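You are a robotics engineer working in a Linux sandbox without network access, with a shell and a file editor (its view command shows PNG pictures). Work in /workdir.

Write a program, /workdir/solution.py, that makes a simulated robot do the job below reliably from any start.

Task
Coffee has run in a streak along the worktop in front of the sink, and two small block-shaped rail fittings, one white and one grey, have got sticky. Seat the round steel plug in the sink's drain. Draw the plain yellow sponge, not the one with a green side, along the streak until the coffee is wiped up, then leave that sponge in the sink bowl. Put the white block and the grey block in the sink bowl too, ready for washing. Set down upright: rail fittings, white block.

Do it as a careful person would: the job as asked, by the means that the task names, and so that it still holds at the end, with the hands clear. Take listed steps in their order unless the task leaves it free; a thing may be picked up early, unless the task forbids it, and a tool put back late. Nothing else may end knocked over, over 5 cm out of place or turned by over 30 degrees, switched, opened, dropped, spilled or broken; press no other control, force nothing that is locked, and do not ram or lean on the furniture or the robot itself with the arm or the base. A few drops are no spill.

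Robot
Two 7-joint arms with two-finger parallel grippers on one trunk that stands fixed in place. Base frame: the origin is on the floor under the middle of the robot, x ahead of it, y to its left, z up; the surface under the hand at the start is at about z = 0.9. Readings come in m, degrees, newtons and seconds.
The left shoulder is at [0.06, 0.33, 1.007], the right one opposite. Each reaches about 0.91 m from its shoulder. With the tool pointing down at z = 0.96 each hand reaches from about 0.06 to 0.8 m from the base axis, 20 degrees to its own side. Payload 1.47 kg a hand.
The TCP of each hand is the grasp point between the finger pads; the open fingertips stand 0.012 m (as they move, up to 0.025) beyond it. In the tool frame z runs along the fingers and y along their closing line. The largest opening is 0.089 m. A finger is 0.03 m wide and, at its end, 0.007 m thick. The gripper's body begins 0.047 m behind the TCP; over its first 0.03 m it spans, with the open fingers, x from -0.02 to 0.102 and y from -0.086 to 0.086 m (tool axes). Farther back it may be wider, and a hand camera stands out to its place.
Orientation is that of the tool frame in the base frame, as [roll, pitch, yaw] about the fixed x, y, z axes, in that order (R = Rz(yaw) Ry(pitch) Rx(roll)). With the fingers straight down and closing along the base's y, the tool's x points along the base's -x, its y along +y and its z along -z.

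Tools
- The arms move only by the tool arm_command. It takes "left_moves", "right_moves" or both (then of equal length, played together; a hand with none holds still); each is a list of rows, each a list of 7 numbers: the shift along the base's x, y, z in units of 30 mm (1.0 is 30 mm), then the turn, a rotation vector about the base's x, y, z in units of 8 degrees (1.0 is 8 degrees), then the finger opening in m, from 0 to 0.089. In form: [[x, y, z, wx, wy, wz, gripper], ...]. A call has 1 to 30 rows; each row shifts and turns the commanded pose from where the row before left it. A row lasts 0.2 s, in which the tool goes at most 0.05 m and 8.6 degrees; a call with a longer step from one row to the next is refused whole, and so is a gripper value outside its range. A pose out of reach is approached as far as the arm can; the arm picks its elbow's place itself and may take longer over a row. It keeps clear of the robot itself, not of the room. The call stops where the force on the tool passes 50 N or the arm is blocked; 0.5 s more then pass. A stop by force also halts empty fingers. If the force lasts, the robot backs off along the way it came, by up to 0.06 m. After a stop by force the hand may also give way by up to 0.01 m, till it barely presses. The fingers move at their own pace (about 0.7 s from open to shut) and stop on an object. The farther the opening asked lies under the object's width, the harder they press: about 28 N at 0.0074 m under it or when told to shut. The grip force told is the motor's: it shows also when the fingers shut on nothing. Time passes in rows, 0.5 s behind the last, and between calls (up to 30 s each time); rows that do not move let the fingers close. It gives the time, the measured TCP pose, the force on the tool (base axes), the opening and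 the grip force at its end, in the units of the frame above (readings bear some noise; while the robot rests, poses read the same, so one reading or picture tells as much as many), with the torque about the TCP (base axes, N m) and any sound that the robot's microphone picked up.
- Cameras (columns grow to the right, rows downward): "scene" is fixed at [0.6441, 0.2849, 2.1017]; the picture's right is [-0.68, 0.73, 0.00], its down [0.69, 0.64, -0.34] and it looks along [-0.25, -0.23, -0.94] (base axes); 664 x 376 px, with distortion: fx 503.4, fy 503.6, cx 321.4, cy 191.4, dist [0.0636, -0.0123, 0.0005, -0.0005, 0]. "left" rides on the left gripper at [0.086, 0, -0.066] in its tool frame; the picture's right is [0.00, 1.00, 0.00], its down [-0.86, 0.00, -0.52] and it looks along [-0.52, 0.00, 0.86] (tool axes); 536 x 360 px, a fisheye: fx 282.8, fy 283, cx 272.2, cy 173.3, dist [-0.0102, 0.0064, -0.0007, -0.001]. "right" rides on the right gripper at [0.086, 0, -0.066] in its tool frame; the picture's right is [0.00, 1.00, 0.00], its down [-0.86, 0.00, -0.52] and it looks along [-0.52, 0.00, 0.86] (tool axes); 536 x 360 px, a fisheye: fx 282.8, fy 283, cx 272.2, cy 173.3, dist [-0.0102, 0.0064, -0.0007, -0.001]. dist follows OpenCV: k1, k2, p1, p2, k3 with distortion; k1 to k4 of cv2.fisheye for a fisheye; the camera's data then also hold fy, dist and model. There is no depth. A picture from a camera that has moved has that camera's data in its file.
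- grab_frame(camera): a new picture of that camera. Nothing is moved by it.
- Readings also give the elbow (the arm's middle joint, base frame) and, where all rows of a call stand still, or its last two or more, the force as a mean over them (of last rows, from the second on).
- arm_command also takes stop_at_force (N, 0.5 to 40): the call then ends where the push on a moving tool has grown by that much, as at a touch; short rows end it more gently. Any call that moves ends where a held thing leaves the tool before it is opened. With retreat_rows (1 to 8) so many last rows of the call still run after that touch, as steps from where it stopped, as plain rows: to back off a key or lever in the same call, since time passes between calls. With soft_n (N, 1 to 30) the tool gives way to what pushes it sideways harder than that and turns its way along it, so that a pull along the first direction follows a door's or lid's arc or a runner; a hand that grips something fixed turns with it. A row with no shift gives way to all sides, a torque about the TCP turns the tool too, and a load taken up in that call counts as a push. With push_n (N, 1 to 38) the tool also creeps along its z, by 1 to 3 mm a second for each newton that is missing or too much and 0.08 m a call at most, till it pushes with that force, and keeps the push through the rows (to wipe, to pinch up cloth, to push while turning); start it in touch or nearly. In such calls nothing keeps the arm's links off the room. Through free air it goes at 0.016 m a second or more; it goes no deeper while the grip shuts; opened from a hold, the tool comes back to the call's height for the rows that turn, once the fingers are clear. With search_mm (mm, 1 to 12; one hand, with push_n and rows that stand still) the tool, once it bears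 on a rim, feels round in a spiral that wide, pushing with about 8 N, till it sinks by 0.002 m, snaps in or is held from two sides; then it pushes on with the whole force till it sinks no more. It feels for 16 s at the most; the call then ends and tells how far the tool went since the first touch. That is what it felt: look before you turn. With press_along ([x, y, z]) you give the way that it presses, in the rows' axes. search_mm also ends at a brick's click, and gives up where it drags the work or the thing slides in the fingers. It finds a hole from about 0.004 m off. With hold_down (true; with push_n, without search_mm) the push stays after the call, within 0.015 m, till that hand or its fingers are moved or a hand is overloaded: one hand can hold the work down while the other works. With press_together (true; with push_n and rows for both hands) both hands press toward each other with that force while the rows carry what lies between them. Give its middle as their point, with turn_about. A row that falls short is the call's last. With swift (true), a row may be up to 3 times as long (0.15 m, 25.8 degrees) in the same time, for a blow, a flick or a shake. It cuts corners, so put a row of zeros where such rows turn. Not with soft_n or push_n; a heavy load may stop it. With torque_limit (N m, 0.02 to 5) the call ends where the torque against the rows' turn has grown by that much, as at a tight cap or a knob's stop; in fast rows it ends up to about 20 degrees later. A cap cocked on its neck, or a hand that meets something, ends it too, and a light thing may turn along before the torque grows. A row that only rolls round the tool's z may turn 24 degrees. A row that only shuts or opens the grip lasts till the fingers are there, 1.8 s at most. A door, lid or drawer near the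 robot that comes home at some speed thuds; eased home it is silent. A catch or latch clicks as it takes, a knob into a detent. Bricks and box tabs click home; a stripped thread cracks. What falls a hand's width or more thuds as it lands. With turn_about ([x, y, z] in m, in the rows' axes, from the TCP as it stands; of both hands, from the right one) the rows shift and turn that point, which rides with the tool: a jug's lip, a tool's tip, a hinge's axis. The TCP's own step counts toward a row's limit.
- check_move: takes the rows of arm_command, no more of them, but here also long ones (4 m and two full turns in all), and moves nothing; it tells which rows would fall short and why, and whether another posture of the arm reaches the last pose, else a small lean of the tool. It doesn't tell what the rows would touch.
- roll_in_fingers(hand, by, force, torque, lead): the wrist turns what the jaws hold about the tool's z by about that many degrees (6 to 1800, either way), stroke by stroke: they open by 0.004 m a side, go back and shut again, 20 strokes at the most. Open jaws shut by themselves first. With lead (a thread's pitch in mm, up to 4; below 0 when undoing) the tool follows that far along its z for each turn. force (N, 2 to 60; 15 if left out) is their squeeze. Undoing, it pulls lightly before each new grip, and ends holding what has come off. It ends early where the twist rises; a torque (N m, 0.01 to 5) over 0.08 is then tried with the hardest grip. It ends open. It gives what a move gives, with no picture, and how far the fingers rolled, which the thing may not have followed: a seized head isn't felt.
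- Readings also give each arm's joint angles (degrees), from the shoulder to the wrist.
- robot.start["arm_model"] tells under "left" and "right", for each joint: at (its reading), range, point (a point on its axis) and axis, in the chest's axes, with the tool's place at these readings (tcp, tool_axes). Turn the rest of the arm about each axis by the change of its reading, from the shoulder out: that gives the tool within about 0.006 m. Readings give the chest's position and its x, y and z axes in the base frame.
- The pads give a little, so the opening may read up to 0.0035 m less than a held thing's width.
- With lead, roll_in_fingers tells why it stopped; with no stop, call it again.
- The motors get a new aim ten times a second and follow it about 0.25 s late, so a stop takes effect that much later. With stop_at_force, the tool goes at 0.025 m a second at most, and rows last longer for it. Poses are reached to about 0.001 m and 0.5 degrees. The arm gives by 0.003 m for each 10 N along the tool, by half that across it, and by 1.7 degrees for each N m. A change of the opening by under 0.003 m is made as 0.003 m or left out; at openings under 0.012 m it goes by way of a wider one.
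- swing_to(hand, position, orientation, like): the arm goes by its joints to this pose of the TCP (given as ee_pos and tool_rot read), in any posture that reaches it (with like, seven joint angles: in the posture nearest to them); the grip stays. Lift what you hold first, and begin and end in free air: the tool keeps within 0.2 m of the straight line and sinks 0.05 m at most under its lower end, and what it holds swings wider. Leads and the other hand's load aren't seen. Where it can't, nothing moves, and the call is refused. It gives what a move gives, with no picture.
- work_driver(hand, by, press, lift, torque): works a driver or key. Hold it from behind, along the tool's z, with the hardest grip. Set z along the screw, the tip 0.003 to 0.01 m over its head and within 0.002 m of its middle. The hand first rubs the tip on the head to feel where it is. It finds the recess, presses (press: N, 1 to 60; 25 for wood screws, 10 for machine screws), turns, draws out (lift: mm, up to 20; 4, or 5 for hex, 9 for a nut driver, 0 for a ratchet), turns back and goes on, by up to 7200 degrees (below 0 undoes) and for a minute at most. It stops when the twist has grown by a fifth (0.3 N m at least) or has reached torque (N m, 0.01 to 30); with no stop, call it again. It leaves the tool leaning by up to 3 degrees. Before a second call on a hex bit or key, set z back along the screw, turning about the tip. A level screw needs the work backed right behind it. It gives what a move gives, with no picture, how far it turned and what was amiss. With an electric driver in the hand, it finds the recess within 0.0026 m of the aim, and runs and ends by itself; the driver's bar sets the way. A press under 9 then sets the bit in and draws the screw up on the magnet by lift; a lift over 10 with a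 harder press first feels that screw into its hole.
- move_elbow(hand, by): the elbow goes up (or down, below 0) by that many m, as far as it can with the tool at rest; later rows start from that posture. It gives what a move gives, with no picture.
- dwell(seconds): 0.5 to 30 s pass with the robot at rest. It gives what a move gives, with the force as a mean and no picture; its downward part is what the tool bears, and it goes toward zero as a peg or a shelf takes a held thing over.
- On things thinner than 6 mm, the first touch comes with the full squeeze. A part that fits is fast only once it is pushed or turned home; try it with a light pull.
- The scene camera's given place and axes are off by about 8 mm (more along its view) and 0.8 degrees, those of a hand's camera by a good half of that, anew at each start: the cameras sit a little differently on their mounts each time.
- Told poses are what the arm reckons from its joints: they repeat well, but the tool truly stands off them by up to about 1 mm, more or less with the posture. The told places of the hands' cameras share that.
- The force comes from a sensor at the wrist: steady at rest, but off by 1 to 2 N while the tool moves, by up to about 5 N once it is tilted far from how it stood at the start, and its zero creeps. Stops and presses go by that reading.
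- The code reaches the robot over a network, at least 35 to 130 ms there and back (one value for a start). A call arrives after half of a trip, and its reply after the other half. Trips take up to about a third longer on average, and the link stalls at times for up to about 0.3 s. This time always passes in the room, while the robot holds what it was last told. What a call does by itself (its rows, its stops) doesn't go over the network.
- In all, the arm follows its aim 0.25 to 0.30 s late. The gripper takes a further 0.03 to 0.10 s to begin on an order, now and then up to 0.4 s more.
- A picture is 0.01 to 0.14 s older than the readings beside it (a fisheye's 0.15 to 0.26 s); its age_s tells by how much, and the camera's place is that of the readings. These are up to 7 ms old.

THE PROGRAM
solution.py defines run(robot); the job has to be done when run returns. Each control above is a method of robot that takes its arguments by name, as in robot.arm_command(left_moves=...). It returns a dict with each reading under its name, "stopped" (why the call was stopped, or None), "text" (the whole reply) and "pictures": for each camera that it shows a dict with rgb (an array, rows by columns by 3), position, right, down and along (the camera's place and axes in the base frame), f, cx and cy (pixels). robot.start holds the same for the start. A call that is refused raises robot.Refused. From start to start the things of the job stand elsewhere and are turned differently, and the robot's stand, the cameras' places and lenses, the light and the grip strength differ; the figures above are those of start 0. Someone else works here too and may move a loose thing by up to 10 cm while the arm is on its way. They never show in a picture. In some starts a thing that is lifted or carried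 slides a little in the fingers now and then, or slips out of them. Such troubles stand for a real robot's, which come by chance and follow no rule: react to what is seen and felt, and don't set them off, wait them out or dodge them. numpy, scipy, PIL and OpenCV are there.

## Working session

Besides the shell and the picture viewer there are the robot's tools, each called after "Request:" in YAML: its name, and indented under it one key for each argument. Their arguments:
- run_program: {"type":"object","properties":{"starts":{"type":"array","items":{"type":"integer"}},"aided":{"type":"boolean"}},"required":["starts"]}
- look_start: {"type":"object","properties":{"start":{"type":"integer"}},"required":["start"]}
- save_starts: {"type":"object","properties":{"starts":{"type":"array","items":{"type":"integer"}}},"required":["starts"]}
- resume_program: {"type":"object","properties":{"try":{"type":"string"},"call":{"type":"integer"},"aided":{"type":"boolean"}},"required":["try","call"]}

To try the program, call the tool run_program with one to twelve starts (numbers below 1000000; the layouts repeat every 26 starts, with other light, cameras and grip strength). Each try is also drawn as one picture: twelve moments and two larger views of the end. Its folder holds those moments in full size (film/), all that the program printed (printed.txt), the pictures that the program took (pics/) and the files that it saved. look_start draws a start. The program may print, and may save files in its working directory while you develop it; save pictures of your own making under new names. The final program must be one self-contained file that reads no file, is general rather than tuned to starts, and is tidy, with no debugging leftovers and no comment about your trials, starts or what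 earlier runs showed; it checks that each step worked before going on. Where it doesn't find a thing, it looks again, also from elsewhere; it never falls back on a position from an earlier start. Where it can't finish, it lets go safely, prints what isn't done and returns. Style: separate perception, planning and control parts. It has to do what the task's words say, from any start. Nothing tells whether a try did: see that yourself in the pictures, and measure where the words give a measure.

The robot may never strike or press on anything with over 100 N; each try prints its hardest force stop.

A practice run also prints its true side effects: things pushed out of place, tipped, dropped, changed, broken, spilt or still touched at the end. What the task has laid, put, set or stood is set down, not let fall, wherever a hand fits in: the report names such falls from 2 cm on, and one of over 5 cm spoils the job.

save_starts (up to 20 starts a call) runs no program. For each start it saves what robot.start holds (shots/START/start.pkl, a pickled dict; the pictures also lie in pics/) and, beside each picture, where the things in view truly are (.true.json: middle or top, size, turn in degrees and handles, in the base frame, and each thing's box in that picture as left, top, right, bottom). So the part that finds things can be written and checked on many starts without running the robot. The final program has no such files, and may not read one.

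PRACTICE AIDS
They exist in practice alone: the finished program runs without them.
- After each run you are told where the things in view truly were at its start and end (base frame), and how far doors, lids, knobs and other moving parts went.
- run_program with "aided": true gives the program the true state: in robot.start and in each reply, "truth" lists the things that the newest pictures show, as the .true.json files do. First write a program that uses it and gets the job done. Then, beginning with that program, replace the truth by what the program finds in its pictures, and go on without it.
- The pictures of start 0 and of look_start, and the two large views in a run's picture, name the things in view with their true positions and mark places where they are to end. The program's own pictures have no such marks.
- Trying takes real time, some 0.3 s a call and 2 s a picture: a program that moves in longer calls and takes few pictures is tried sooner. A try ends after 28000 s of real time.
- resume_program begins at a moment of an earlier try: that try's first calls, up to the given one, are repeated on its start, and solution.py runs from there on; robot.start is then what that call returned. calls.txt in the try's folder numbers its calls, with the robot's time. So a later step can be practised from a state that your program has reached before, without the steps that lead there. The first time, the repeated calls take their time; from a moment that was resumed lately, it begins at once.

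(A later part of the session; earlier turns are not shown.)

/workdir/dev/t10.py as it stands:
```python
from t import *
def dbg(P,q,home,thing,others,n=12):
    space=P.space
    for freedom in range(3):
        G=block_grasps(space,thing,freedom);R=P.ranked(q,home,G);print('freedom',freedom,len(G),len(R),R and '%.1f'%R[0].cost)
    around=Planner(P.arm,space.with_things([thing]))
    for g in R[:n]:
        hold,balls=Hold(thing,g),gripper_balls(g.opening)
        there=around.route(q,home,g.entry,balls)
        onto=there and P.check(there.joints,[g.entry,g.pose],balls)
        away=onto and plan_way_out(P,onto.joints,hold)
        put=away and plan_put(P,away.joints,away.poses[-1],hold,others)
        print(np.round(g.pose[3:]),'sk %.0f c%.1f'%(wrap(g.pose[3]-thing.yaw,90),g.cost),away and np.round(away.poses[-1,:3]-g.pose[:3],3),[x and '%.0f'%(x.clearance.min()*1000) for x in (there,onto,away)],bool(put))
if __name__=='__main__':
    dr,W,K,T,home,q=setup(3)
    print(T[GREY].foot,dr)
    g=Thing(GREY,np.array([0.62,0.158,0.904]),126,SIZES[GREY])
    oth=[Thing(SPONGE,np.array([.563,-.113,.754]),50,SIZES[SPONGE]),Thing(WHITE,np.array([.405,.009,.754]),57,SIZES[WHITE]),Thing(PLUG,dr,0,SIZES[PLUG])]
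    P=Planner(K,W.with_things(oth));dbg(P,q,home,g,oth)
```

```bash
cd /workdir; cat src/d_route.py
```

```text
POSE_SCALE = np.array([1, 1, 1, 0.002, 0.003, 0.003])   # how far a turn moves the hand's parts
LEAST_CLEARANCE, ARM_MARGIN = 0.003, 0.005
GRASP_HEIGHT = 0.68                                     # as a share of a block's height
LIFT = 0.010                                            # a load is first lifted straight up by this
HOVER = 0.030                                           # from here a load is lowered by touch


def raised(pose, height):
    return pose + np.array([0, 0, height, 0, 0, 0])


def spread(corners, count):
    """Evenly spaced poses along lines of corner poses; corners is (lines, corners, 6)."""
    legs = length(np.diff(corners, axis=1) * POSE_SCALE) + 1e-9
    ends = np.cumsum(legs, 1)
    marks = ends[:, -1:] * np.linspace(0, 1, count)
    share = np.clip((marks[..., None] - (ends - legs)[:, None]) / legs[:, None], 0, 1)
    return corners[:, :1] + share @ np.diff(corners, axis=1), ends[:, -1]


def densify(corners, step=0.004):
    corners = np.array(corners, float)[None]
    return spread(corners, int(spread(corners, 2)[1][0] / step) + 2)[0][0]


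@dataclass
class Route:
    poses: np.ndarray
    clearance: np.ndarray       # of the hand, its load and the arm, at each pose
    joints: np.ndarray          # the posture at the end


@dataclass
class Grasp:
    pose: np.ndarray
    entry: np.ndarray           # the pose from which the hand slides on in a straight line
    opening: float
    width: float
    cost: float = 0.0
    way_out: tuple = ()         # the poses through which the load is taken off


class Hold:
    """A thing in the fingers, which square it up with themselves as they close."""

    def __init__(self, thing, grasp):
        self.grasp = grasp
        self.thing = replace(thing, yaw=thing.yaw + wrap(grasp.pose[3] - thing.yaw, 90))
        self.level = grasp.pose * [1, 1, 1, 1, 1, 0]    # the pose at which it stands upright
        pivot = thing.foot + [0, 0, GRASP_HEIGHT * thing.size[2]]
        self.level[:3] = pivot + tool_axes(self.level) @ ((grasp.pose[:3] - pivot) @ tool_axes(grasp.pose))
        self.balls = np.vstack([gripper_balls(grasp.width), load_balls(self.thing, self.level)])

    def poses(self, feet, turns):
        """The tool poses that put the thing on these feet, turned by these angles."""
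        arm = self.level[:3] - self.thing.foot
        poses = np.tile(self.level, (len(feet), 1))
        poses[:, :3] = feet + Rotation.from_euler("z", turns, degrees=True).apply(arm)
        poses[:, 3] += turns
        return poses

    def thing_at(self, pose):
        """Where the thing stands once it is let go at this pose."""
        turn = pose[3] - self.level[3]
        foot = pose[:3] + turn_z(turn) @ (self.thing.foot - self.level[:3])
        return replace(self.thing, foot=foot, yaw=self.thing.yaw + turn)


@dataclass
class Planner:
    """Finds ways for one arm through one workspace."""
    arm: Kinematics
    space: Workspace

    def sweep(self, joints, paths, balls):
        """Along each path: the gap of every ball, how far it is out of reach, and the postures."""
        postures, misses = self.arm.follow(joints, paths)
        links, radii = self.arm.balls(postures)
        tool = balls[:, :3] @ np.swapaxes(tool_axes(paths), -1, -2) + paths[..., None, :3]
        gaps = np.concatenate([self.space.distance(tool) - balls[:, 3],
                               self.space.distance(links) - radii - ARM_MARGIN], -1)
        strain = np.maximum(4 - self.arm.room_in_joints(postures), 0) / 10
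        strain += np.maximum(misses - 0.008, 0) * 50
        return gaps, strain, postures

    def check(self, joints, corners, balls, least=LEAST_CLEARANCE):
        """The route through these corners, or None if it is out of reach or too tight."""
        poses = densify(corners)
        gaps, strain, postures = (a[0] for a in self.sweep(joints, poses[None], balls))
        clearance = gaps.min(-1)
        if (strain > strain[0] + 0.1).any() or strain[-1] > 0:
            return None
        if clearance.min() < min(least, clearance[0] - 0.001):
            return None
        return Route(poses, clearance, postures[-1])

    def route(self, joints, start, goal, balls):
        """A roomy route from start to goal, straight if possible, or None."""
        straight = self.check(joints, [start, goal], balls)
        if straight and straight.clearance.min() >= min(0.025, *straight.clearance[[0, -1]]) - 0.001:
            return straight
        random = np.random.default_rng(0)
        open_air = self.space.drain + [-0.09, 0.06, 0.33]
        between = start + (goal - start) * np.array([0.15, 0.5, 0.85])[:, None]
        seeds = [between.copy() for _ in range(5)]
        seeds[1][:, 2] += 0.08
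        seeds[2][1, :3] = open_air
        for seed, rise in ((seeds[3], 0.07), (seeds[4], 0.15)):
            seed[0], seed[2] = start, goal
            seed[[0, 2], :3] -= tool_axes(seed[[0, 2]])[..., 2] * rise
            seed[1, :3] = (open_air + seed[[0, 2], :3].mean(0)) / 2
        best = np.array(seeds)
        for scatter in np.geomspace(0.05, 0.006, 12):
            parents = best[random.integers(len(best), size=56)]
            moved = random.random((56, 3, 1)) < 0.6
            vias = np.concatenate([best, parents + moved * random.normal(0, scatter, parents.shape)
                                   * [1, 1, 1, 500, 250, 120]])
            ends = [np.broadcast_to(end, (len(vias), 1, 6)) for end in (start, goal)]
            paths, travel = spread(np.concatenate([ends[0], vias, ends[1]], 1), 48)
            gaps, strain, _ = self.sweep(joints, paths, balls)
            nearness = (np.exp(-np.maximum(gaps, 0) / 0.006) - np.minimum(gaps, 0) / 0.001).sum(-1)
            cost = travel * (1 + 15 * nearness.mean(-1) + 300 * strain.mean(-1))
            best = vias[np.argsort(cost)[:6]]
        for vias in best:
            found = self.check(joints, [start, *vias, goal], balls)
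            if found:
                return found
        return straight

    def ranked(self, joints, start, grasps, count=1500):
        """The unlike grasps that the arm reaches, cheapest first, with the wrist's winding filled in."""
        tries = []
        for grasp in sorted(grasps, key=lambda g: g.cost)[:count]:
            turn = wrap(grasp.pose[3] - start[3])
            for winding in (turn, turn - 360 * np.sign(turn)):
                shift = np.array([0, 0, 0, start[3] + winding - grasp.pose[3], 0, 0])
                tries.append(replace(grasp, pose=grasp.pose + shift, entry=grasp.entry + shift))
        if not tries:
            return []
        there = spread(np.array([[start, g.entry] for g in tries]), 32)[0]
        onto = spread(np.array([[g.entry, g.pose] for g in tries]), 4)[0]
        postures, misses = (a[:, -4:] for a in self.arm.follow(joints, np.concatenate([there, onto], 1)))
        links, radii = self.arm.balls(postures)
        gaps = (self.space.distance(links) - radii - ARM_MARGIN).min((1, 2))
        fine = (self.arm.room_in_joints(postures).min(1) > 6) & (misses[:, 0] < 0.004)
        reached = [replace(g, cost=g.cost + tightness(gap) + abs(g.pose[3] - start[3]) / 500)
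                   for g, gap, ok in zip(tries, gaps, fine) if ok and gap > LEAST_CLEARANCE]
        unlike = {}
        for grasp in sorted(reached, key=lambda g: g.cost):
            unlike.setdefault(tuple(np.round(grasp.pose / [0.04, 0.04, 1, 8, 12, 8])), grasp)
        return list(unlike.values())


def tightness(clearance):
    return 12 * np.exp(-np.maximum(clearance, -0.02) / 0.005)


def with_entries(space, poses, costs, opening, width, keep, spare=0.0):
    """The best of these poses as grasps, each with the roomiest way to slide on and off.

    They are rated higher up by the spare height, so that what lies just under them does not count."""
    balls, poses = gripper_balls(opening), raised(poses, spare)
    clearance = space.tool_clearance(poses, balls)
    order = np.argsort(costs + tightness(clearance))[:keep]
    order = order[clearance[order] > LEAST_CLEARANCE]
    if not len(order):
        return []
    poses, costs = poses[order], costs[order]
    leans = np.array([0, -20, 20, -40, 40])
    ways = np.repeat(poses[:, None], len(leans), 1)
    ways[..., 4] = np.clip(ways[..., 4] + leans, -65, 65)
    shifts = np.concatenate([-0.065 * tool_axes(ways)[..., 2], np.zeros_like(ways[..., 3:])], -1)
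    along = poses[:, None, None] + shifts[:, :, None] * np.linspace(0, 1, 8)[:, None]
    total = tightness(space.tool_clearance(along, balls).min(-1)) + np.abs(leans) / 150
    return [Grasp(raised(pose, -spare), pose + shift[way], opening, width, cost + totals[way])
            for pose, shift, cost, totals, way in zip(poses, shifts, costs, total, total.argmin(1))]


def block_grasps(space, block, freedom):
    """Grasps on two opposite sides of a block; the more freedom, the more they may be askew."""
    steps = np.arange(-4 * freedom, 4 * freedom + 1)
    tilt, offset, depth = lattice(np.arange(-50, 51, 5), [-0.010, -0.005, 0, 0.005, 0.010],
                                  [0.008, 0.014, 0.020]).T
    grasps = []
    for quarter, skew, side, gap in lattice(range(4), 3.5 * steps, 2.0 * steps, [0.005, 0.011]):
        breadth, width = block.size[:2] if quarter % 2 == 0 else block.size[1::-1]
        span = width * np.cos(np.radians(skew)) + breadth * abs(np.sin(np.radians(skew)))
        opening = span + 0.025 * abs(np.sin(np.radians(side))) + 2 * gap
        if opening > OPEN:
            continue
        poses = np.zeros((len(tilt), 6))
        poses[:, 3], poses[:, 4], poses[:, 5] = block.yaw + 90 * quarter + skew, tilt, side
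        axes = tool_axes(poses)
        poses[:, :3] = (block.foot + [0, 0, GRASP_HEIGHT * block.size[2]] + axes[..., 0] * offset[:, None]
                        - axes[..., 2] * (fingertip_reach(width) - depth)[:, None])
        costs = ((tilt / 45) ** 2 + np.abs(offset) * 40 + (0.020 - depth) * 40
                 + (skew / 14) ** 2 + (side / 8) ** 2 + (0.011 - gap) * 90)
        grasps += with_entries(space, poses, costs, opening, width, 20)
    return grasps


def knob_grasps(space, plug):
    """Grasps on the plug's knob, with the lowest corner of the fingertips just over the disc."""
    width = 2 * KNOB_RADIUS
    poses = lattice([0], [0], [0], np.arange(0, 360, 15), np.arange(-20, 21, 5), [0])
    axes, slope = tool_axes(poses), np.sin(np.radians(poses[:, 4]))
    offset = 0.018 * np.abs(slope) * np.sign(axes[:, 2, 0])
    poses[:, :3] = plug.foot + axes[..., 0] * offset[:, None] - axes[..., 2] * fingertip_reach(width)
    poses[:, 2] += PLUG_THICKNESS + 0.001 + (FINGER_HALF_WIDTH - np.abs(offset)) * np.abs(slope)
    return [grasp for opening, cost in ((0.044, 0.0), (0.030, 0.5))
            for grasp in with_entries(space, poses, cost + 20 * slope ** 2, opening, width, len(poses), LIFT)]


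def sponge_grasps(space, sponge):
    """Grasps across the sponge that leave its lower part free to wipe with."""
    shifts, yaws, tilts = lattice(np.arange(-2, 3) * 0.012, [0, 180], np.arange(-30, 31, 10)).T
    poses = np.zeros((len(shifts), 6))
    poses[:, 3], poses[:, 4] = sponge.yaw + yaws, tilts
    poses[:, :3] = (sponge.points(lattice(shifts, [0], [0.010]))
                    - tool_axes(poses)[..., 2] * fingertip_reach(SQUASHED_SPONGE))
    poses[:, 2] += FINGER_HALF_WIDTH * np.abs(np.sin(np.radians(tilts)))
    costs = np.abs(shifts) * 80 + np.abs(tilts) / 10
    return [grasp for opening, cost in ((0.080, 0.0), (0.066, 1.0))
            for grasp in with_entries(space, poses, cost + costs, opening, SQUASHED_SPONGE, len(poses))]


def drain_places(space, hold):
    """Ways to lay the held plug on the drain."""
    turns = np.arange(-180.0, 180, 15)
    poses = hold.poses(np.tile(space.drain, (len(turns), 1)), turns)
    return with_entries(space, poses, 0 * turns, hold.grasp.opening, hold.grasp.width, len(turns), LIFT)


def bowl_places(space, hold, others):
    """Ways to stand a held thing on the bowl's floor, clear of the wall and of what is there."""
    thing, grasp = hold.thing, hold.grasp
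    spots = lattice(np.arange(-0.12, 0.121, 0.02), np.arange(-0.10, 0.101, 0.02), [0],
                    np.arange(-180, 180, 15))
    feet, turns = space.drain + spots[:, :3], spots[:, 3]
    outline = lattice([-0.5, 0, 0.5], [-0.5, 0, 0.5], [0]) * thing.size
    turned = Rotation.from_euler("z", thing.yaw + turns, degrees=True).as_matrix()
    outlines = outline @ np.swapaxes(turned, 1, 2) + feet[:, None]
    room = inside_bowl(outlines - space.drain).min(1) - 0.008
    for other in others:
        if inside_bowl(other.foot - space.drain) > 0:
            beyond = np.abs(other.local(outlines)[..., :2]) - np.array(other.size[:2]) / 2
            room = np.minimum(room, length(np.maximum(beyond, 0)).min(1))
    costs = tightness(room * 0.6) + length(spots[:, :2]) * 4
    if thing.name == SPONGE:            # it goes to its own side, which leaves room for the blocks
        costs += 20 * spots[:, 1]
    fits = room > 0.010
    if not fits.any():
        return []
    return with_entries(space, hold.poses(feet[fits], turns[fits]), costs[fits], grasp.opening,
                        grasp.width, 200)


def plan_way_out(planner, joints, hold):
    """A route that lifts the load a little and then draws it off the roomiest way, or None."""
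    lifted = raised(hold.grasp.pose, LIFT)
    rises = np.radians([5, 25, 45, 65])
    ways = np.vstack([[0, 0, 1]] + [circle(16) * np.cos(rise) + [0, 0, np.sin(rise)] for rise in rises])
    ends = lifted + 0.065 * np.pad(ways, ((0, 0), (0, 3)))
    paths = spread(np.array([[lifted, end] for end in ends]), 12)[0]
    gaps, strain, _ = planner.sweep(joints, paths, hold.balls)
    costs = tightness(gaps).sum((1, 2)) + 100 * strain.sum(1) - 0.1 * ways[:, 2]
    for end in ends[np.argsort(costs)[:3]]:
        route = planner.check(joints, [lifted, end], hold.balls)
        if route and route.clearance.min() > 0:
            return route
    return None


def plan_put(planner, joints, start, hold, others):
    """A place in the bowl for what is held and the route to just over it, or None."""
    if hold.thing.name == PLUG:
        places = drain_places(planner.space, hold)
    else:
        places = bowl_places(planner.space, hold, others)
    for place in planner.ranked(joints, start, places)[:4]:
        route = planner.route(joints, start, raised(place.pose, HOVER), hold.balls)
        if route:
            return place, route
    return None


def plan_pick(planner, joints, start, thing, others, failed):
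    """A grasp from which the thing gets into the bowl, and the route to its entry, or None.

    Grasps that are much like one of the failed poses come last."""
    def ranked(grasps):
        for grasp in grasps:
            grasp.cost += 10 * sum(pose_distance(grasp.pose, pose) < 0.035 for pose in failed)
        return planner.ranked(joints, start, grasps)

    space = planner.space
    if thing.name in BLOCKS:
        for freedom, good_enough in enumerate((2, 5, np.inf)):
            grasps = ranked(block_grasps(space, thing, freedom))
            if grasps and grasps[0].cost < good_enough:
                break
    else:
        grasps = ranked((knob_grasps if thing.name == PLUG else sponge_grasps)(space, thing))
    around = Planner(planner.arm, space.with_things([thing]))
    for grasp in grasps[:12]:
        hold, balls = Hold(thing, grasp), gripper_balls(grasp.opening)
        there = around.route(joints, start, grasp.entry, balls)
        onto = there and planner.check(there.joints, [grasp.entry, grasp.pose], balls)
        away = onto and plan_way_out(planner, onto.joints, hold)
        if away and plan_put(planner, away.joints, away.poses[-1], hold, others):
            return replace(grasp, way_out=away.poses[[0, -1]]), there
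    return None


def pose_distance(first, second):
    change = first - second
    return length(np.concatenate([change[:3], wrap(change[3:])]) * POSE_SCALE)


def wiping_stroke(hold, drain, stain, inward):
    """The first and last pose of a stroke along the stain, with the sponge lengthwise."""
    lane = drain[0] + (WORKTOP_FRONT + SINK_LOW[0]) / 2 + inward
    ends = stain[:, 1].min() + 0.022, stain[:, 1].max() - 0.005
    turn = -90 - hold.level[3]
    return hold.poses(lattice([lane], ends, [WORKTOP_Z]), np.full(2, turn))
```

```bash
cd /workdir; cat src/b_see.py
```

```text
# ======================================================================================
# Perception
# ======================================================================================

DRAIN_MATCH = 0.30
LEAST_SCORE = {PLUG: 0.56, SPONGE: 0.30, WHITE: 0.56, GREY: 0.56}
CLOSE_SCORE = {PLUG: 0.42, SPONGE: 0.45, WHITE: 0.60, GREY: 0.60}
COFFEE, COFFEE_FILM = 0.25, 0.06        # how much browner than the bare worktop they look


class View:
    """A picture together with the camera that took it."""

    def __init__(self, picture, camera, tool=None, balls=None):
        self.camera = camera
        self.rgb = np.ascontiguousarray(picture["rgb"])
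        self.grey = cv2.cvtColor(self.rgb, cv2.COLOR_RGB2GRAY).astype(np.float32)
        self.focal = np.array([picture["f"], picture.get("fy", picture["f"])])
        self.centre = np.array([picture["cx"], picture["cy"]])
        self.dist = np.array(picture["dist"], float)
        self.fisheye = picture["model"] == "fisheye"
        axes = np.array([picture["right"], picture["down"], picture["along"]]).T
        place = picture["position"] if tool is None else tool[:3] + tool_axes(tool) @ CAMERA_ON_TOOL
        self.told = np.array(place, float), Rotation.from_matrix(axes).as_matrix()
        self.tool, self.balls = tool, balls
        self._edges = {}
        self.set_mount(np.zeros(6))

    def set_mount(self, error):
        """Allow for the camera's mounting error: a shift and a turn (radians) in its own axes."""
        position, axes = self.told
        self.position = position + axes @ error[:3]
        self.axes = axes @ Rotation.from_rotvec(error[3:]).as_matrix()
        self._clear = None

    @property
    def clear(self):
        """An image that is 1 where neither the hand nor its load is in the way."""
        if self._clear is None:
            self._clear = np.pad(np.ones_like(self.grey[4:, 4:]), 2)
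            if self.tool is not None:
                centres = self.balls[:, :3] @ tool_axes(self.tool).T + self.tool[:3]
                depths = length(centres - self.position)
                for pixel, radius, depth in zip(self.project(centres), self.balls[:, 3], depths):
                    if depth > 0.055 and radius < 0.02:
                        cv2.circle(self._clear, pixel.round().astype(int).tolist(),
                                   int(self.focal[0] * (radius + 0.002) / depth), 0, -1)
        return self._clear

    def edges(self, channel):
        if channel not in self._edges:
            self._edges[channel] = edge_field(blur(channel(self), 0.7), 0.015)
        return self._edges[channel]

    def project(self, points):
        local = (np.asarray(points, float) - self.position) @ self.axes
        k = self.dist
        if self.fisheye:
            off_axis = np.hypot(local[..., 0], local[..., 1]) + 1e-12
            angle = np.minimum(np.arctan2(off_axis, local[..., 2]), 1.6)
            bent = angle * np.polyval([k[3], k[2], k[1], k[0], 1], angle ** 2)
            flat = local[..., :2] * (bent / off_axis)[..., None]
        else:
            flat = local[..., :2] / np.maximum(local[..., 2:], 1e-3)
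            spread_squared = np.minimum((flat ** 2).sum(-1, keepdims=True), 2.0)
            flat = flat * np.polyval([k[4], k[1], k[0], 1], spread_squared)
        return flat * self.focal + self.centre

    def read(self, image, points):
        """The values of an image of this view at the places of these points."""
        pixels = self.project(points).astype(np.float32)
        rows = pixels.reshape(-1, 1, 2) if pixels.ndim < 3 else pixels.reshape(-1, pixels.shape[-2], 2)
        values = [cv2.remap(image, rows[i:i + 30000], None, cv2.INTER_LINEAR)
                  for i in range(0, len(rows), 30000)]
        return np.concatenate(values).reshape(pixels.shape[:-1] + image.shape[2:])


def plane(low, high, z, cell):
    """A level grid of points, as an array of rows (along x) and columns (along y)."""
    xs, ys = (np.arange(a, b, cell) for a, b in zip(low[:2], high[:2]))
    return lattice(xs, ys, [z]).reshape(len(xs), len(ys), 3)


def blur(image, sigma):
    return cv2.GaussianBlur(image, (0, 0), sigma)


def spot_drain(view, centre, reach, cell):
    """Match the strainer's dark rings on the bowl's floor. Gives its middle and the match."""
    half = int(1.2 * DRAIN_RADIUS / cell)
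    radius = np.hypot(*np.ogrid[-half:half + 1, -half:half + 1]) * cell
    rings = -sum(np.exp(-((radius - ring) / width) ** 2) for ring, width in DRAIN_RINGS)
    rings = rings.astype(np.float32)
    span = np.add(reach, half * cell)
    floor = plane(centre[:2] - span, centre[:2] + span, FLOOR_Z + STRAINER_HEIGHT, cell)
    shade = np.log(view.read(view.grey, floor) + 20)
    shade, rings = (blur(image, 0.001 / cell) - blur(image, 0.004 / cell) for image in (shade, rings))
    match = cv2.matchTemplate(shade, rings, cv2.TM_CCOEFF_NORMED)
    row, column = np.unravel_index(match.argmax(), match.shape)
    peak = match[max(row - 1, 0):row + 2, max(column - 1, 0):column + 2]
    if peak.shape != (3, 3):
        return centre, 0.0
    shift = [(a - c) / (2 * (a - 2 * b + c) - 1e-9) for a, b, c in (peak[:, 1], peak[1])]
    return floor[row + half, column + half] + cell * np.array([*shift, 0]), match[row, column]


def find_drain(views):
    """Roughly where the drain is, if two pictures agree on it."""
    ahead = np.array([0.50, 0.0, FLOOR_Z])
    spots = [spot_drain(view, ahead, (0.22, 0.40), 0.001) for view in views]
    spots = np.array([spot for spot, match in spots if match > DRAIN_MATCH])
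    groups = [spots[length(spots - spot) < 0.05] for spot in spots]
    best = max(groups, key=len, default=[])
    return np.array([*np.median(best, axis=0)[:2], FLOOR_Z]) if len(best) > 1 else None


def calibrate(views, drain):
    """Fit the drain's place and the hand cameras' mounting errors to pictures of the drain."""
    sightings = []
    for view in views:
        view.set_mount(np.zeros(6))
        spot, match = spot_drain(view, drain, (0.03, 0.03), 0.0005)
        if view.camera in HANDS and match > DRAIN_MATCH:
            sightings.append((view, view.project(spot)))
    expected = np.array([0.005] * 3 + [0.008] * 3)

    def unpack(values):
        return drain + [*values[:2] * 0.01, 0], dict(zip(HANDS, values[2:].reshape(2, 6) * expected))

    def misfit(values):
        middle, mounts = unpack(values)
        middle[2] += STRAINER_HEIGHT
        for view, _ in sightings:
            view.set_mount(mounts[view.camera])
        return np.concatenate([(view.project(middle) - pixel) / 0.3 for view, pixel in sightings]
                              + [values[2:]])
    fit = least_squares(misfit, np.zeros(14), loss="soft_l1", f_scale=2.0)
    return (*unpack(fit.x), [view.camera for view, _ in sightings])


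def shows_holes(views, place):
    """Whether the strainer's holes show round this place, rather than the plug's smooth face."""
    ring = place + circle(72) * np.linspace(0.016, 0.029, 10)[:, None, None]
    contrasts = [view.read(shade(view) - blur(shade(view), 2.0), ring).std()
                 for view in views if view.read(view.clear, ring).mean() > 0.9]
    return not contrasts or np.median(contrasts) > 0.08


def edge_field(image, noise):
    """The edges of an image as doubled directions (cosine, sine) that fade where they are faint."""
    down, across = np.gradient(image)
    field = np.stack([down ** 2 - across ** 2, 2 * down * across], -1)
    return field / (down ** 2 + across ** 2 + noise ** 2)[..., None]


def level_edges(views, channel, grid, cell):
    """The edges that the views agree on when they are laid on one level grid."""
    total, weight = 0, 0.5
    for view in views:
        seen = cv2.erode(view.read(view.clear, grid), np.ones((5, 5)))[..., None]
        total = total + seen * edge_field(blur(view.read(channel(view), grid), 0.8), 10 * cell)
        weight = weight + seen
    return total / weight


def shade(view):
    return np.log(view.grey + 20)


def yellowness(view):
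    red, green, blue = np.moveaxis(np.log(view.rgb.astype(np.float32) + 20), -1, 0)
    return 0.5 * (green - blue) - 0.3 * np.abs(red - green)


def channel_of(thing):
    return yellowness if thing.name == SPONGE else shade


def outline_match(edges, outline, normals, cell):
    """How well a level outline lies along the edges, with its middle at each cell."""
    half = int(np.abs(outline).max() / cell) + 1
    kernels = np.zeros((2 * half + 1, 2 * half + 1, 2), np.float32)
    doubled = np.stack([normals[:, 0] ** 2 - normals[:, 1] ** 2, 2 * normals[:, 0] * normals[:, 1]], 1)
    np.add.at(kernels, tuple(np.round(outline[:, :2] / cell).astype(int).T + half), doubled / len(outline))
    return sum(cv2.filter2D(edges[..., i], -1, kernels[..., i], borderType=cv2.BORDER_CONSTANT)
               for i in range(2))


def peaks(scores, apart, count):
    """The cells of the highest scores that lie some cells apart."""
    scores, found = scores.copy(), []
    for _ in range(count):
        row, column = np.unravel_index(scores.argmax(), scores.shape)
        found.append((row, column))
        scores[max(row - apart, 0):row + apart, max(column - apart, 0):column + apart] = -np.inf
    return found


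def edge_model(thing, eye=None):
    """Points on a thing's edges, with the edges' directions, in its own frame.

    These are the edges seen from the eye, or those of its top if there is no eye."""
    if thing.name == PLUG:
        rings = [(PLUG_RADIUS, PLUG_THICKNESS, 48), (KNOB_RADIUS, PLUG_HEIGHT - 0.001, 16)]
        rings = [(circle(count) * radius + [0, 0, z], circle(count) @ turn_z(90).T)
                 for radius, z, count in rings[:1 if eye is None else 2]]
        return tuple(np.concatenate(parts) for parts in zip(*rings))
    points, directions = [], []
    for axis, first, second in lattice(range(3), [-1, 1], [-1, 1]):
        direction = np.eye(3)[int(axis)]
        faces = np.roll(direction, 1) * first, np.roll(direction, 2) * second
        on_top = (faces[0] + faces[1])[2] > 0
        inset = 0.0007 + (0 if on_top else OVERHANG.get(thing.name, 0)) * np.array([1, 1, 0])
        half = np.array(thing.size) / 2 - inset
        middle = (faces[0] + faces[1]) * half + [0, 0, thing.size[2] / 2]
        if on_top if eye is None else max(face @ (thing.local(eye) - middle) for face in faces) > 0:
            count = 14 if on_top else 7
            points.append(middle + np.linspace(-0.8, 0.8, count)[:, None] * direction * half)
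            directions.append(np.tile(direction, (count, 1)))
    return np.concatenate(points), np.concatenate(directions)


def edge_support(view, field, points, directions):
    """How well a picture's edges run along those of these points that are in sight."""
    along = view.project(points + directions * 0.001) - view.project(points)
    across, down = (along / (length(along)[:, None] + 1e-9)).T
    found = view.read(field, points)
    agreement = found[:, 0] * (across ** 2 - down ** 2) - found[:, 1] * 2 * across * down
    seen = view.read(view.clear, points)
    return agreement @ seen / max(seen.sum(), 0.6 * len(seen))


def fit_edges(views, guess):
    """Shift and turn a thing till its edges lie on those of the pictures."""
    def placed(values):
        turn = 0 if guess.name == PLUG else 2 * values[2]
        return replace(guess, foot=guess.foot + [*values[:2] * 0.001, 0], yaw=guess.yaw + turn)

    def supports(values, fields):
        thing, turn = placed(values), turn_z(placed(values).yaw)
        return np.array([edge_support(view, field, thing.points(points), directions @ turn.T)
                         for view, field, (points, directions) in zip(views, fields, models)])

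    models = [edge_model(guess, view.position) for view in views]
    sharp = [view.edges(channel_of(guess)) for view in views]
    values = np.zeros(3)
    for fields, step in (([blur(field, 1.5) for field in sharp], 2.0), (sharp, 0.7)):
        simplex = values + step * np.vstack([np.zeros(3), np.eye(3)])
        values = minimize(lambda v: -supports(v, fields).sum(), values, method="Nelder-Mead",
                          options={"initial_simplex": simplex, "xatol": 0.1, "fatol": 0.01}).x
    return replace(placed(values), score=np.sort(supports(values, sharp))[-3:].mean())


def candidates(views, model, low, high, count, cell=0.0015):
    """The likeliest places of a thing between two corners of the surface that it stands on."""
    outline, directions = edge_model(model)
    grid = plane(low, high, model.foot[2] + outline[0, 2], cell)
    edges = blur(level_edges(views, channel_of(model), grid, cell), 0.7)
    yaws = [0] if model.name == PLUG else range(0, 180, 6)
    scores = np.array([outline_match(edges, outline @ turn_z(yaw).T, directions @ turn_z(yaw + 90).T, cell)
                       for yaw in yaws])
    best, turns = scores.max(0), np.array(yaws, float)[scores.argmax(0)]
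    return [replace(model, foot=np.array([*grid[at][:2], model.foot[2]]), yaw=turns[at], score=best[at])
            for at in peaks(best, int(0.02 / cell), count)]


def coloured(rgb, colour):
    """Which of these pixels have one of the named colours."""
    hue, spread_of_hue, least_saturation = COLOURS[colour]
    hsv = cv2.cvtColor(rgb.reshape(-1, 1, 3), cv2.COLOR_RGB2HSV).reshape(rgb.shape) * [2.0, 1 / 255, 1]
    return ((np.abs(wrap(hsv[..., 0] - hue)) < spread_of_hue) & (hsv[..., 1] > least_saturation)
            & (hsv[..., 2] > 35))


def depth_in_colour(view, colour):
    """How many pixels deep each pixel lies in a patch of this colour; negative outside."""
    mask = coloured(cv2.blur(view.rgb, (3, 3)), colour).astype(np.uint8)
    inside, outside = (cv2.distanceTransform(m, cv2.DIST_L2, 5) for m in (mask, 1 - mask))
    return np.minimum(inside, 200) - np.minimum(outside, 200)


def colour_share(views, thing, colour):
    """The share of a thing's body that has this colour, in the view where it is greatest."""
    steps = np.linspace(-0.42, 0.42, 7)
    points = thing.points(lattice(steps, steps, steps + 0.5) * thing.size)
    seen = [view.read(view.clear, points) for view in views]
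    return max(coloured(view.read(view.rgb, points), colour) @ clear / max(clear.sum(), len(points) / 2)
               for view, clear in zip(views, seen))


def looks_right(views, thing, drain):
    """Whether the pictures bear out a fitted thing, rather than something of a like shape."""
    if thing.score < LEAST_SCORE[thing.name]:
        return False
    if thing.name == SPONGE:
        return colour_share(views, thing, "yellow") > 0.7 and colour_share(views, thing, "green") < 0.08
    if thing.name == PLUG and length(thing.foot - drain) < 0.015:
        return not shows_holes(views, thing.foot)
    return True


def find_things(views, names, drain, region, others=()):
    """Those of the named things that stand in a region, each at a place of its own."""
    low, high, z = region
    choices = []
    for name in names:
        model = Thing(name, np.array([0, 0, z]), size=SIZES[name])
        fits = []
        for guess in candidates(views, model, drain[:2] + low, drain[:2] + high, 4):
            guess.foot[2] = surface_z(guess.foot - drain)
            if abs(guess.foot[2] - z) < 0.01 and apart([guess, *others]):
                fit = fit_edges(views, guess)
                if looks_right(views, fit, drain):
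                    fits.append((guess.score + fit.score, [fit]))
        choices.append(fits + [(0, [])])
    totals = [(sum(score for score, _ in choice), [fit for _, fits in choice for fit in fits])
              for choice in itertools.product(*choices)]
    return max((total for total in totals if apart(total[1])), key=lambda total: total[0])[1]


def still_there(view, thing):
    """Whether a close view shows a thing where it was found."""
    fit = fit_edges([view], thing)
    return fit.score > CLOSE_SCORE[thing.name] and length(fit.foot - thing.foot) < 0.006


def apart(things):
    return all(length(a.foot - b.foot) > 0.03 for a, b in itertools.combinations(things, 2))


def find_bottle(views, name, drain, region, others):
    """Find a bottle by its coloured marks: balls that just fill patches of its colour."""
    shape, (low, high, z) = BOTTLES[name], region
    marks = np.array(shape.marks)
    depths = [depth_in_colour(view, shape.colour) for view in views]

    def scores(places):
        turns = Rotation.from_euler("z", places[:, 2], degrees=True).as_matrix()
        centres = marks[:, :3] @ np.swapaxes(turns, 1, 2) + (places * [1, 1, 0] + [0, 0, z])[:, None]
        total, weight = 0, 1.0
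        for view, depth in zip(views, depths):
            spare = (view.read(depth, centres) * length(centres - view.position) / view.focal[0]
                     - marks[:, 3])
            seen = view.read(view.clear, centres)
            total = total + seen * np.exp(-(np.where(spare > 0, 0.4, 1) * spare / 0.007) ** 2 / 2)
            weight = weight + seen
        return (total / weight).mean(-1)

    yaws, nudges = (np.arange(0, 360, 20), [-2000, 0, 2000]) if shape.tubes else ([0], [0])
    places = lattice(*(drain[i] + np.arange(low[i], high[i], 0.008) for i in range(2)), yaws)
    for other in others:
        places = places[length(places[:, :2] - other.foot[:2]) > 0.055]
    for step in (0.004, 0.002, 0.001, 0.0005):
        around = lattice([-1, 0, 1], [-1, 0, 1], nudges) * step
        places = (places[np.argsort(-scores(places))[:12], None] + around).reshape(-1, 3)
    found = scores(places)
    x, y, yaw = places[found.argmax()]
    return Thing(name, np.array([x, y, z]), yaw, score=found.max()) if found.max() > 0.35 else None


def find_tub(views, drain, region, cell=0.002):
    """Find the washing tub by its round rim."""
    low, high, z = region
    grid = plane(drain[:2] + low, drain[:2] + high, z + TUB_RIM_HEIGHT, cell)
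    edges = blur(level_edges(views, shade, grid, cell), 0.7)
    match = outline_match(edges, circle(120) * TUB_RIM_RADIUS, circle(120), cell)
    at = peaks(match, 1, 1)[0]
    return Thing(TUB, np.array([*grid[at][:2], z]), score=match[at]) if match[at] > 0.3 else None


def find_stain(view, drain, brownness):
    """The points where the worktop before the sink is that brown; None if it is not in sight."""
    grid = plane(drain[:2] + [WORKTOP_FRONT + 0.005, SINK_LOW[1]],
                 drain[:2] + [SINK_LOW[0] - 0.002, BOWL_HALF[1]], WORKTOP_Z, 0.001)
    clear = view.read(view.clear, grid) * ~coloured(view.read(view.rgb, grid), "yellow")
    seen = cv2.erode(clear, np.ones((7, 7))) > 0.99
    if seen.mean() < 0.5:
        return None
    red, _, blue = np.moveaxis(np.log(blur(view.read(view.rgb.astype(np.float32), grid), 1.5) + 5), -1, 0)
    brown = (red - blue > np.percentile((red - blue)[seen], 20) + brownness) & seen
    return grid[cv2.morphologyEx(brown.astype(np.uint8), cv2.MORPH_OPEN, np.ones((4, 4))) > 0]
```

```bash
cd /workdir; cat dev/wrap.py dev/data.py dev/t16.py dev/t18.py; cat dev/mc1.txt dev/mc2.txt; ls runs; cat runs/016_start155/printed.txt; tail -80 runs/016_start155/log.txt | cut -c1-200
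```

```text
import pickle, traceback, sys
LOG=[];DATA=[];TRUTH={};NOW=[0]
def log(*a): LOG.append('%.0f '%NOW[0]+' '.join(str(x) for x in a))
NAME={PLUG:'sink plug',SPONGE:'yellow sponge',WHITE:'rail bracket',GREY:'rail end block'}
class Spy:
    def __init__(s,r): s.r=r;s.start=r.start;s.Refused=r.Refused;s.note(r.start);s.n=0
    def note(s,rep):
        t=rep.get('truth',[])
        if isinstance(t,dict): t=t.get('things',sum([v if isinstance(v,list) else v['things'] for v in t.values()],[]))
        for x in t:
            n=x['name'];o=TRUTH.get(n)
            if o and 'centre' in x and 'strip' not in n and n not in NAME.values() and length(np.subtract(x['centre'],o['centre']))>0.002: log('  MOVED',n,o['centre'],x['centre'])
            TRUTH[n]=x
    def __getattr__(s,n):
        def f(**k):
            rep=getattr(s.r,n)(**k);s.n+=1;NOW[0]=rep.get('time',NOW[0]);s.note(rep);s.last=rep
            if rep['stopped'] and 'changed by as much' not in rep['stopped']: log('  STOP call',s.n,rep['stopped'])
            for l in rep['text'].split('\n'):
                if 'sound' in l or 'heard' in l: log('  SOUND',l)
            s.prev=rep
            if n=='grab_frame': s.pic=rep['pictures'][k['camera']]
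            return rep
        return f
def _wrap(c,name,after=None,before=None):
    f=getattr(c,name) if c else globals()[name]
    def g(*a,**k):
        if before: before(*a)
        r=f(*a,**k)
        if after: after(r,*a)
        return r
    setattr(c,name,g) if c else globals().__setitem__(name,g)
def desc(t):
    o='%s %s y%.0f s%.2f'%(t.name[:5],np.round(t.foot,3).tolist(),t.yaw,t.score);T=TRUTH.get(NAME.get(t.name))
    if T: o+=' err%s'%np.round((t.foot[:2]-T['centre'][:2])*1000).astype(int).tolist()+(' TILT%s'%T['tilt'] if T.get('tilt') else '')
    return o
def inhand(h,n):
    T=TRUTH.get(NAME[n]);return T and (np.round((np.array(T['centre'])-h.pose[:3])@tool_axes(h.pose)*1000).tolist(),T.get('tilt'))
_wrap(Hand,'look',lambda v,h:DATA.append(dict(tag='/'.join(f.name for f in traceback.extract_stack()[-7:-2] if f.name not in('g','work','run','_run','look_from')),cam=h.name,pic=h.robot.pic,tool=h.pose,opening=h.opening,balls=v.balls,truth=copy.deepcopy(TRUTH),t=NOW[0],call=h.robot.n)))
_wrap(None,'find_things',lambda r,V,names,*a:log('found',len(V),[n[:5] for n in names],' | '.join(desc(t) for t in r)))
_wrap(None,'calibrate',lambda r,*a:log('cal',np.round(r[0],4),r[2].count('left'),r[2].count('right')))
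_wrap(None,'find_bottle',lambda r,V,n,dr,*a:STAND.append(r and '%s %s %.0f s%.2f'%(n[:3],np.round((r.foot-dr)[:2]*1000).astype(int).tolist(),r.yaw,r.score)))
_wrap(None,'find_tub',lambda r,V,dr,*a:STAND.append(r and 'tub %s s%.2f'%(np.round((r.foot-dr)[:2]*1000).astype(int).tolist(),r.score)))
STAND=[]
_wrap(Job,'get_bearings',lambda r,j:log(*STAND))
_wrap(None,'still_there',lambda r,v,t:log('  entry',r,desc(fit_edges([v],t))))
_wrap(None,'plan_pick',lambda r,P,q,p,t,*a:log('pick',t.name,r and (np.round(r[0].pose,3).tolist(),'c%.1f op%.3f clr%.3f'%(r[0].cost,r[0].opening,r[1].clearance.min()))))
_wrap(None,'find_stain',lambda r,*a:log('  stain',a[2],r is not None and len(r)))
_wrap(Hand,'take',lambda r,h,t,g:log('  took op',h.opening,'short %.4f'%length((h.hold.grasp.pose-g.pose)[:3]),'call',h.robot.n))
_wrap(Hand,'release',None,lambda h,o,r:log('  release at',np.round(h.pose,3).tolist(),'op',h.opening,'call',h.robot.n,'F',h.robot.last.get(h.name+'_finger_force'),h.hold and 'dz %.4f'%(h.hold.thing_at(h.pose).foot[2]-FLOOR_Z)))
def print(*a): log('PRINT',*a);sys.stdout.write(' '.join(map(str,a))[:150]+'\n')
_run=run
def run(robot):
    spy=Spy(robot)
    for c,p in robot.start['pictures'].items(): DATA.append(dict(tag='start',cam=c,pic=p,tool=None,opening=0,balls=None,truth=copy.deepcopy(TRUTH),t=0,call=0))
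    try: _run(spy)
    except Exception: log(traceback.format_exc()[-900:]);print('crash')
    log('end')
    open('log.txt','w').write('\n'.join(LOG)+'\n');pickle.dump(DATA,open('data.pkl','wb'))
from core import *
def load(s,run='008'):
    D=pickle.load(open(f'/workdir/runs/{run}_start{s}/data.pkl','rb'))
    for d in D: d['view']=View(d['pic'],d['cam'],d['tool'],gripper_balls(d['opening'] or 0))
    return D
def grid(ims,cols,out,scale=1.0):
    h=max(i.shape[0] for i in ims);w=max(i.shape[1] for i in ims);rows=(len(ims)+cols-1)//cols
    M=np.zeros((rows*h,cols*w,3),np.uint8)
    for k,i in enumerate(ims): M[k//cols*h:k//cols*h+i.shape[0],k%cols*w:k%cols*w+i.shape[1]]=i
    cv2.imwrite(out,cv2.resize(M,None,fx=scale,fy=scale,interpolation=cv2.INTER_CUBIC if scale>1 else cv2.INTER_AREA)[...,::-1])
def lab(im,t):
    im=np.ascontiguousarray(im).copy();cv2.putText(im,str(t),(3,14),0,0.45,(255,0,0),1);return im
import os
def loadc(s,run='008'):
    D=load(s,run);f=f'/workdir/runs/{run}_start{s}/cal.pkl'
    if not os.path.exists(f):
        c,M,n=calibrate([d['view'] for d in D if d['tag']=='start' or d['tag'][0] in 'LR'],find_drain([d['view'] for d in D[:3]]));pickle.dump((c,M),open(f,'wb'));print('cal',s,n.count('left'),n.count('right'))
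    c,M=pickle.load(open(f,'rb'))
    for d in D:
        if d['cam'] in M: d['view'].set_mount(M[d['cam']])
    return D,c
SS=(28,29,31,32,33,37,38,41,43,46,47,51)
def tubes(im,v,T,o,n=3):
    for r,pts in T:
        pts=np.array(pts)+o
        for a,b in zip(pts,pts[1:]):
            ax=(b-a)/length(b-a);u=np.cross(ax,[1,0,0.1]);u/=length(u);w=np.cross(ax,u);c=circle(40)
            for t in np.linspace(0,1,n):
                P=a+(b-a)*t+r*(c[:,:1]*u+c[:,1:2]*w)
                for q in v.project(P): cv2.circle(im,tuple(int(x) for x in q),1,(0,255,0),-1)

NAME={'sink plug':PLUG,'yellow sponge':SPONGE,'rail bracket':WHITE,'rail end block':GREY}
def tt(d,n):
    t=d['truth'][n]
    if 'corners' in t:
        c=np.array(t['corners']);e=c[0]-c[1];return Thing(SPONGE,np.r_[t['centre'][:2],t['centre'][2]-.016],np.degrees(np.arctan2(e[1],e[0])),SIZES[SPONGE])
    return Thing(NAME[n],np.r_[t['centre'][:2],t['foot_top_z'][0]],t['yaw'],tuple(t['size']))
def tags(D,*T): return [d for d in D if d['tag'] in T]
def views(D,*T): return [d['view'] for d in tags(D,*T)]
def crop(v,thing,edges=None,half=0.05,px=220,draw=True):
    c=thing.foot+[0,0,thing.size[2]/2];q=v.project(c);r=max(12,v.focal[0]*half/length(c-v.position));k=px/(2*r)
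    im=cv2.warpAffine(v.rgb,np.array([[k,0,px/2-k*q[0]],[0,k,px/2-k*q[1]]]),(px,px),flags=cv2.INTER_CUBIC)
    if edges:
        for p in v.project(thing.points(edges(thing,v.position)[0])): cv2.circle(im,tuple(((p-q)*k+px/2).round().astype(int).tolist()),1,(255,0,0),-1)
    return im

import re
def loadn(run):
    """data of a wrap.py run"""
    p=glob.glob(f'/workdir/runs/{run}*')[0];D=pickle.load(open(p+'/data.pkl','rb'))
    for d in D:
        if d['tool'] is None: d['view']=View(d['pic'],d['cam'])
        else: d['view']=View(d['pic'],d['cam'],d['tool'],d['balls'])
    f=p+'/cal.pkl'
    if not os.path.exists(f):
        V=[d['view'] for d in D if 'get_bearings' in d['tag']];c,M,n=calibrate(V,find_drain([d['view'] for d in D[:3]]));pickle.dump((c,M),open(f,'wb'))
    c,M=pickle.load(open(f,'rb'))
    for d in D:
        if d['cam'] in M and d['tool'] is not None: d['view'].set_mount(M[d['cam']])
    return D,c
from t10 import *
dr,W,K,T,home,q=setup(25)
S=lambda n,x,y,yaw=0,z=.904:Thing(n,np.array([dr[0]+x/1000,dr[1]+y/1000,z]),yaw)
W=Workspace(dr,[S(TUB,156,-378,0,.9),S('water bottle',55,345),S('red spray',153,361,263),S('white spray',18,432,86),S('floor cleaner',138,458),S('toilet cleaner',233,425)])
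g=Thing(GREY,np.array([0.739,0.335,0.904]),55,SIZES[GREY])
oth=[Thing(SPONGE,np.array([.403,-.06,.754]),140,SIZES[SPONGE]),Thing(WHITE,np.array([.405,.057,.754]),59,SIZES[WHITE]),Thing(PLUG,dr,0,SIZES[PLUG])]
P=Planner(K,W.with_things(oth))
if __name__=='__main__':
  dbg(P,q,home,g,oth)
  exec(open('t8.py').read().split('dr,W,K,T')[0].split('import core')[1])
  G=block_grasps(P.space,g,2);why(P,q,home,G,8);R=P.ranked(q,home,G);why(P,q,home,R,6)
from t import *
def swivel(K,home,q,amount):
    for i in range(20):
        turns,shifts=K.frames(q[None]);tcp=turns[:,6]@K.tcp+shifts[:,6];piv=(turns@K.points[...,None])[...,0]+shifts;ax=(turns@K.axes[...,None])[...,0]
        J=np.concatenate([np.cross(ax,tcp[:,None]-piv),ax],-1)[0].T;n=np.linalg.svd(J)[2][-1];n*=np.sign(n[2])
        q=K.follow(q+n*amount/20,home[None,None])[0][0,0]
    return q
if __name__=='__main__':
 for s in map(int,sys.argv[1:]):
    dr,W,K,T,home,q=setup(s);P=Planner(K,W);G=block_grasps(W,T[GREY],2);o='%d '%s
    for a in (-.8,-.4,0,.4,.8,1.2):
        qq=swivel(K,home,q,a);R=P.ranked(qq,home,[replace(x) for x in G]);o+='| %s'%(R and '%2d %4.1f y%3.0f '%(len(R),R[0].cost,R[0].pose[3]))
    print(o,flush=True)
21 | 24  7.9 y 26 | 11 11.0 y141 | 12 10.4 y141 | 12 10.1 y141 | 17  9.8 y -5 | 28  8.4 y206 
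25 | []| []|  2 10.3 y 36 |  6  8.5 y 36 |  6  9.0 y 36 |  6  9.5 y 36 
3 | 64  4.5 y134 | 55  4.4 y134 | 47  4.4 y134 | 41  4.5 y134 | 40  4.8 y134 | 43  5.6 y321 
5 | 23  8.6 y151 | 35  8.3 y151 | 35  8.4 y151 | 34  9.1 y148 | 33  9.2 y165 | 33  9.2 y165 
6 | 41  6.4 y130 | 26  6.9 y136 | 15  7.2 y133 |  9  8.6 y133 |  1 13.8 y130 |  3  7.4 y136 
7 | 34  7.8 y136 | 55  6.1 y 57 | 37  7.2 y 60 | 30  7.9 y 60 | 26  8.5 y 60 | 18  8.1 y330 
2 | 21  6.1 y 87 | 36  4.3 y 87 | 29  4.7 y 87 | 28  5.1 y 87 | 25  5.3 y 87 | 27  5.8 y 87 
11 | 71  4.3 y348 | 75  4.2 y348 | 62  4.5 y254 | 61  4.4 y254 | 51  4.3 y254 | 71  3.9 y348 
12 | 27  4.3 y 86 | 23  4.7 y 86 | 19  4.9 y 86 | 19  4.9 y 86 | 20  4.9 y 86 | 21  4.9 y 86 
15 | 37  2.8 y151 | 40  3.5 y151 | 38  4.1 y248 | 36  4.0 y248 | 31  3.6 y248 | 35  3.2 y248 
20 | 58  4.3 y 47 | 51  4.4 y 47 | 53  4.5 y 33 | 55  4.4 y 33 | 57  4.0 y 36 | 62  3.9 y 33 
22 | 51  4.9 y152 | 72  4.8 y148 | 81  4.8 y148 | 60  4.8 y148 | 61  4.8 y148 | 67  4.8 y148 
23 | 10  4.2 y 90 | 26  2.6 y 90 | 24  3.3 y 90 | 16  3.6 y 90 | 12  3.8 y 90 | 11  4.0 y 90 
003_start25
004_start25
005_start25
006_start0
007_start0
008_start28
008_start29
008_start31
008_start32
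008_start33
008_start37
008_start38
008_start41
008_start43
008_start46
008_start47
008_start51
009_start69
009_start73
009_start77
010_start52
010_start99
011_start106
011_start107
011_start109
011_start110
011_start111
011_start115
011_start116
011_start119
011_start124
011_start126
011_start127
011_start129
012_start130
012_start131
012_start133
012_start134
012_start135
012_start138
012_start139
012_start140
012_start143
012_start144
012_start151
012_start155
013_start143
014_start133
014_start134
015_start130
015_start143
015_start151
016_start151
016_start155
Setback in standing the grey block in the bowl: there is no room for the hand round the grey block
Setback in standing the grey block in the bowl: there is no room for the hand round the grey block
Setback in standing the grey block in the bowl: there is no room for the hand round the grey block
Setback in standing the grey block in the bowl: there is no room for the hand round the grey block
60 cal [ 4.852e-01 -7.000e-04  7.540e-01] 7 5
60 found 12 ['plug', 'white', 'grey '] plug [0.345, 0.227, 0.904] y0 s0.75 err[0, -1] | white [0.44, 0.235, 0.904] y162 s0.74 err[1, 1] | grey  [0.738, 0.335, 0.904] y54 s0.81 err[1, -1]
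60 found 6 ['yello'] yello [0.44, -0.288, 0.9] y169 s0.58 err[0, 2]
60 tub [156, -378] s0.57 wat [55, 345] 0 s0.70 red [153, 361] 263 s0.67 whi [18, 432] 86 s0.64 flo [138, 458] 0 s0.65 toi [233, 425] 0 s0.75
60 pick plug ([0.345, 0.227, 0.934, 0.0, 0.0, 0.0], 'c0.5 op0.044 clr0.024')
75   entry True plug [0.346, 0.229, 0.904] y0 s0.57 err[1, 1]
83   took op 0.0177 short 0.0003 call 58
90   release at [0.485, -0.001, 0.784, 0.1, 0.3, 0.0] op 0.0177 call 60 F 18.9 dz 0.0003
104 found 4 ['plug'] plug [0.487, -0.001, 0.754] y0 s0.85 err[2, 0]
112   stain 0.25 7471
112 pick yellow sponge ([0.44, -0.288, 0.933, -10.885, 0.0, 0.0], 'c0.9 op0.080 clr0.030')
117   entry True yello [0.439, -0.29, 0.9] y170 s0.72 err[-1, 0]
125   took op 0.0423 short 0.0019 call 86
141   stain 0.06 6162
158   stain 0.06 0
175   stain 0.06 0
187   release at [0.404, -0.059, 0.791, -205.9, 0.1, 0.1] op 0.0423 call 113 F 6.5 dz 0.0017
205 found 4 ['plug', 'yello'] plug [0.486, -0.002, 0.754] y0 s0.79 err[1, -1] | yello [0.404, -0.061, 0.754] y154 s0.74 err[1, -1]
225 found 5 ['grey ', 'white'] grey  [0.739, 0.335, 0.904] y54 s0.70 err[2, -1] | white [0.44, 0.234, 0.904] y164 s0.68 err[1, 0]
225 pick white block ([0.44, 0.234, 0.944, -16.168, 0.0, 0.0], 'c0.6 op0.062 clr0.030')
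232   entry True white [0.441, 0.233, 0.904] y164 s0.75 err[2, -1]
240   took op 0.0396 short 0.0003 call 151
248   release at [0.405, 0.059, 0.794, 59.3, -0.1, -0.2] op 0.0396 call 153 F 22.2 dz 0.0006
262 found 4 ['plug', 'white', 'yello'] plug [0.488, -0.002, 0.754] y0 s0.83 err[3, -1] | white [0.405, 0.057, 0.754] y59 s0.70 err[1, 0] | yello [0.404, -0.059, 0.754] y153 s0.72 err[1, 1]
280 found 5 ['grey '] grey  [0.739, 0.335, 0.904] y55 s0.71 err[2, -1]
280 pick grey block None
280 PRINT Setback in standing the grey block in the bowl: there is no room for the hand round the grey block
301 found 5 ['grey '] grey  [0.739, 0.335, 0.904] y55 s0.70 err[2, -1]
301 pick grey block None
301 PRINT Setback in standing the grey block in the bowl: there is no room for the hand round the grey block
324 found 5 ['grey '] grey  [0.739, 0.335, 0.904] y55 s0.72 err[2, -1]
324 pick grey block None
324 PRINT Setback in standing the grey block in the bowl: there is no room for the hand round the grey block
345 found 5 ['grey '] grey  [0.739, 0.335, 0.904] y54 s0.70 err[2, -1]
345 pick grey block None
345 PRINT Setback in standing the grey block in the bowl: there is no room for the hand round the grey block
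368 found 5 ['grey '] grey  [0.738, 0.334, 0.904] y53 s0.70 err[1, -2]
368 pick grey block ([0.73, 0.325, 0.949, 39.192, 10.0, 8.0], 'c11.1 op0.064 clr0.008')
386   entry True grey  [0.736, 0.335, 0.904] y57 s0.85 err[-1, -1]
393   took op 0.0405 short 0.0019 call 250
411   release at [0.573, -0.024, 0.799, 9.1, 9.9, 0.1] op 0.0399 call 253 F 23.4 dz -0.0013
424 found 4 ['grey ', 'plug', 'white', 'yello'] grey  [0.593, -0.021, 0.754] y10 s0.85 err[2, 0] | plug [0.485, -0.0, 0.754] y0 s0.81 err[0, 1] | white [0.405, 0.058, 0.754] y59 s0.72 err[1, 1] | yell
429 end
```

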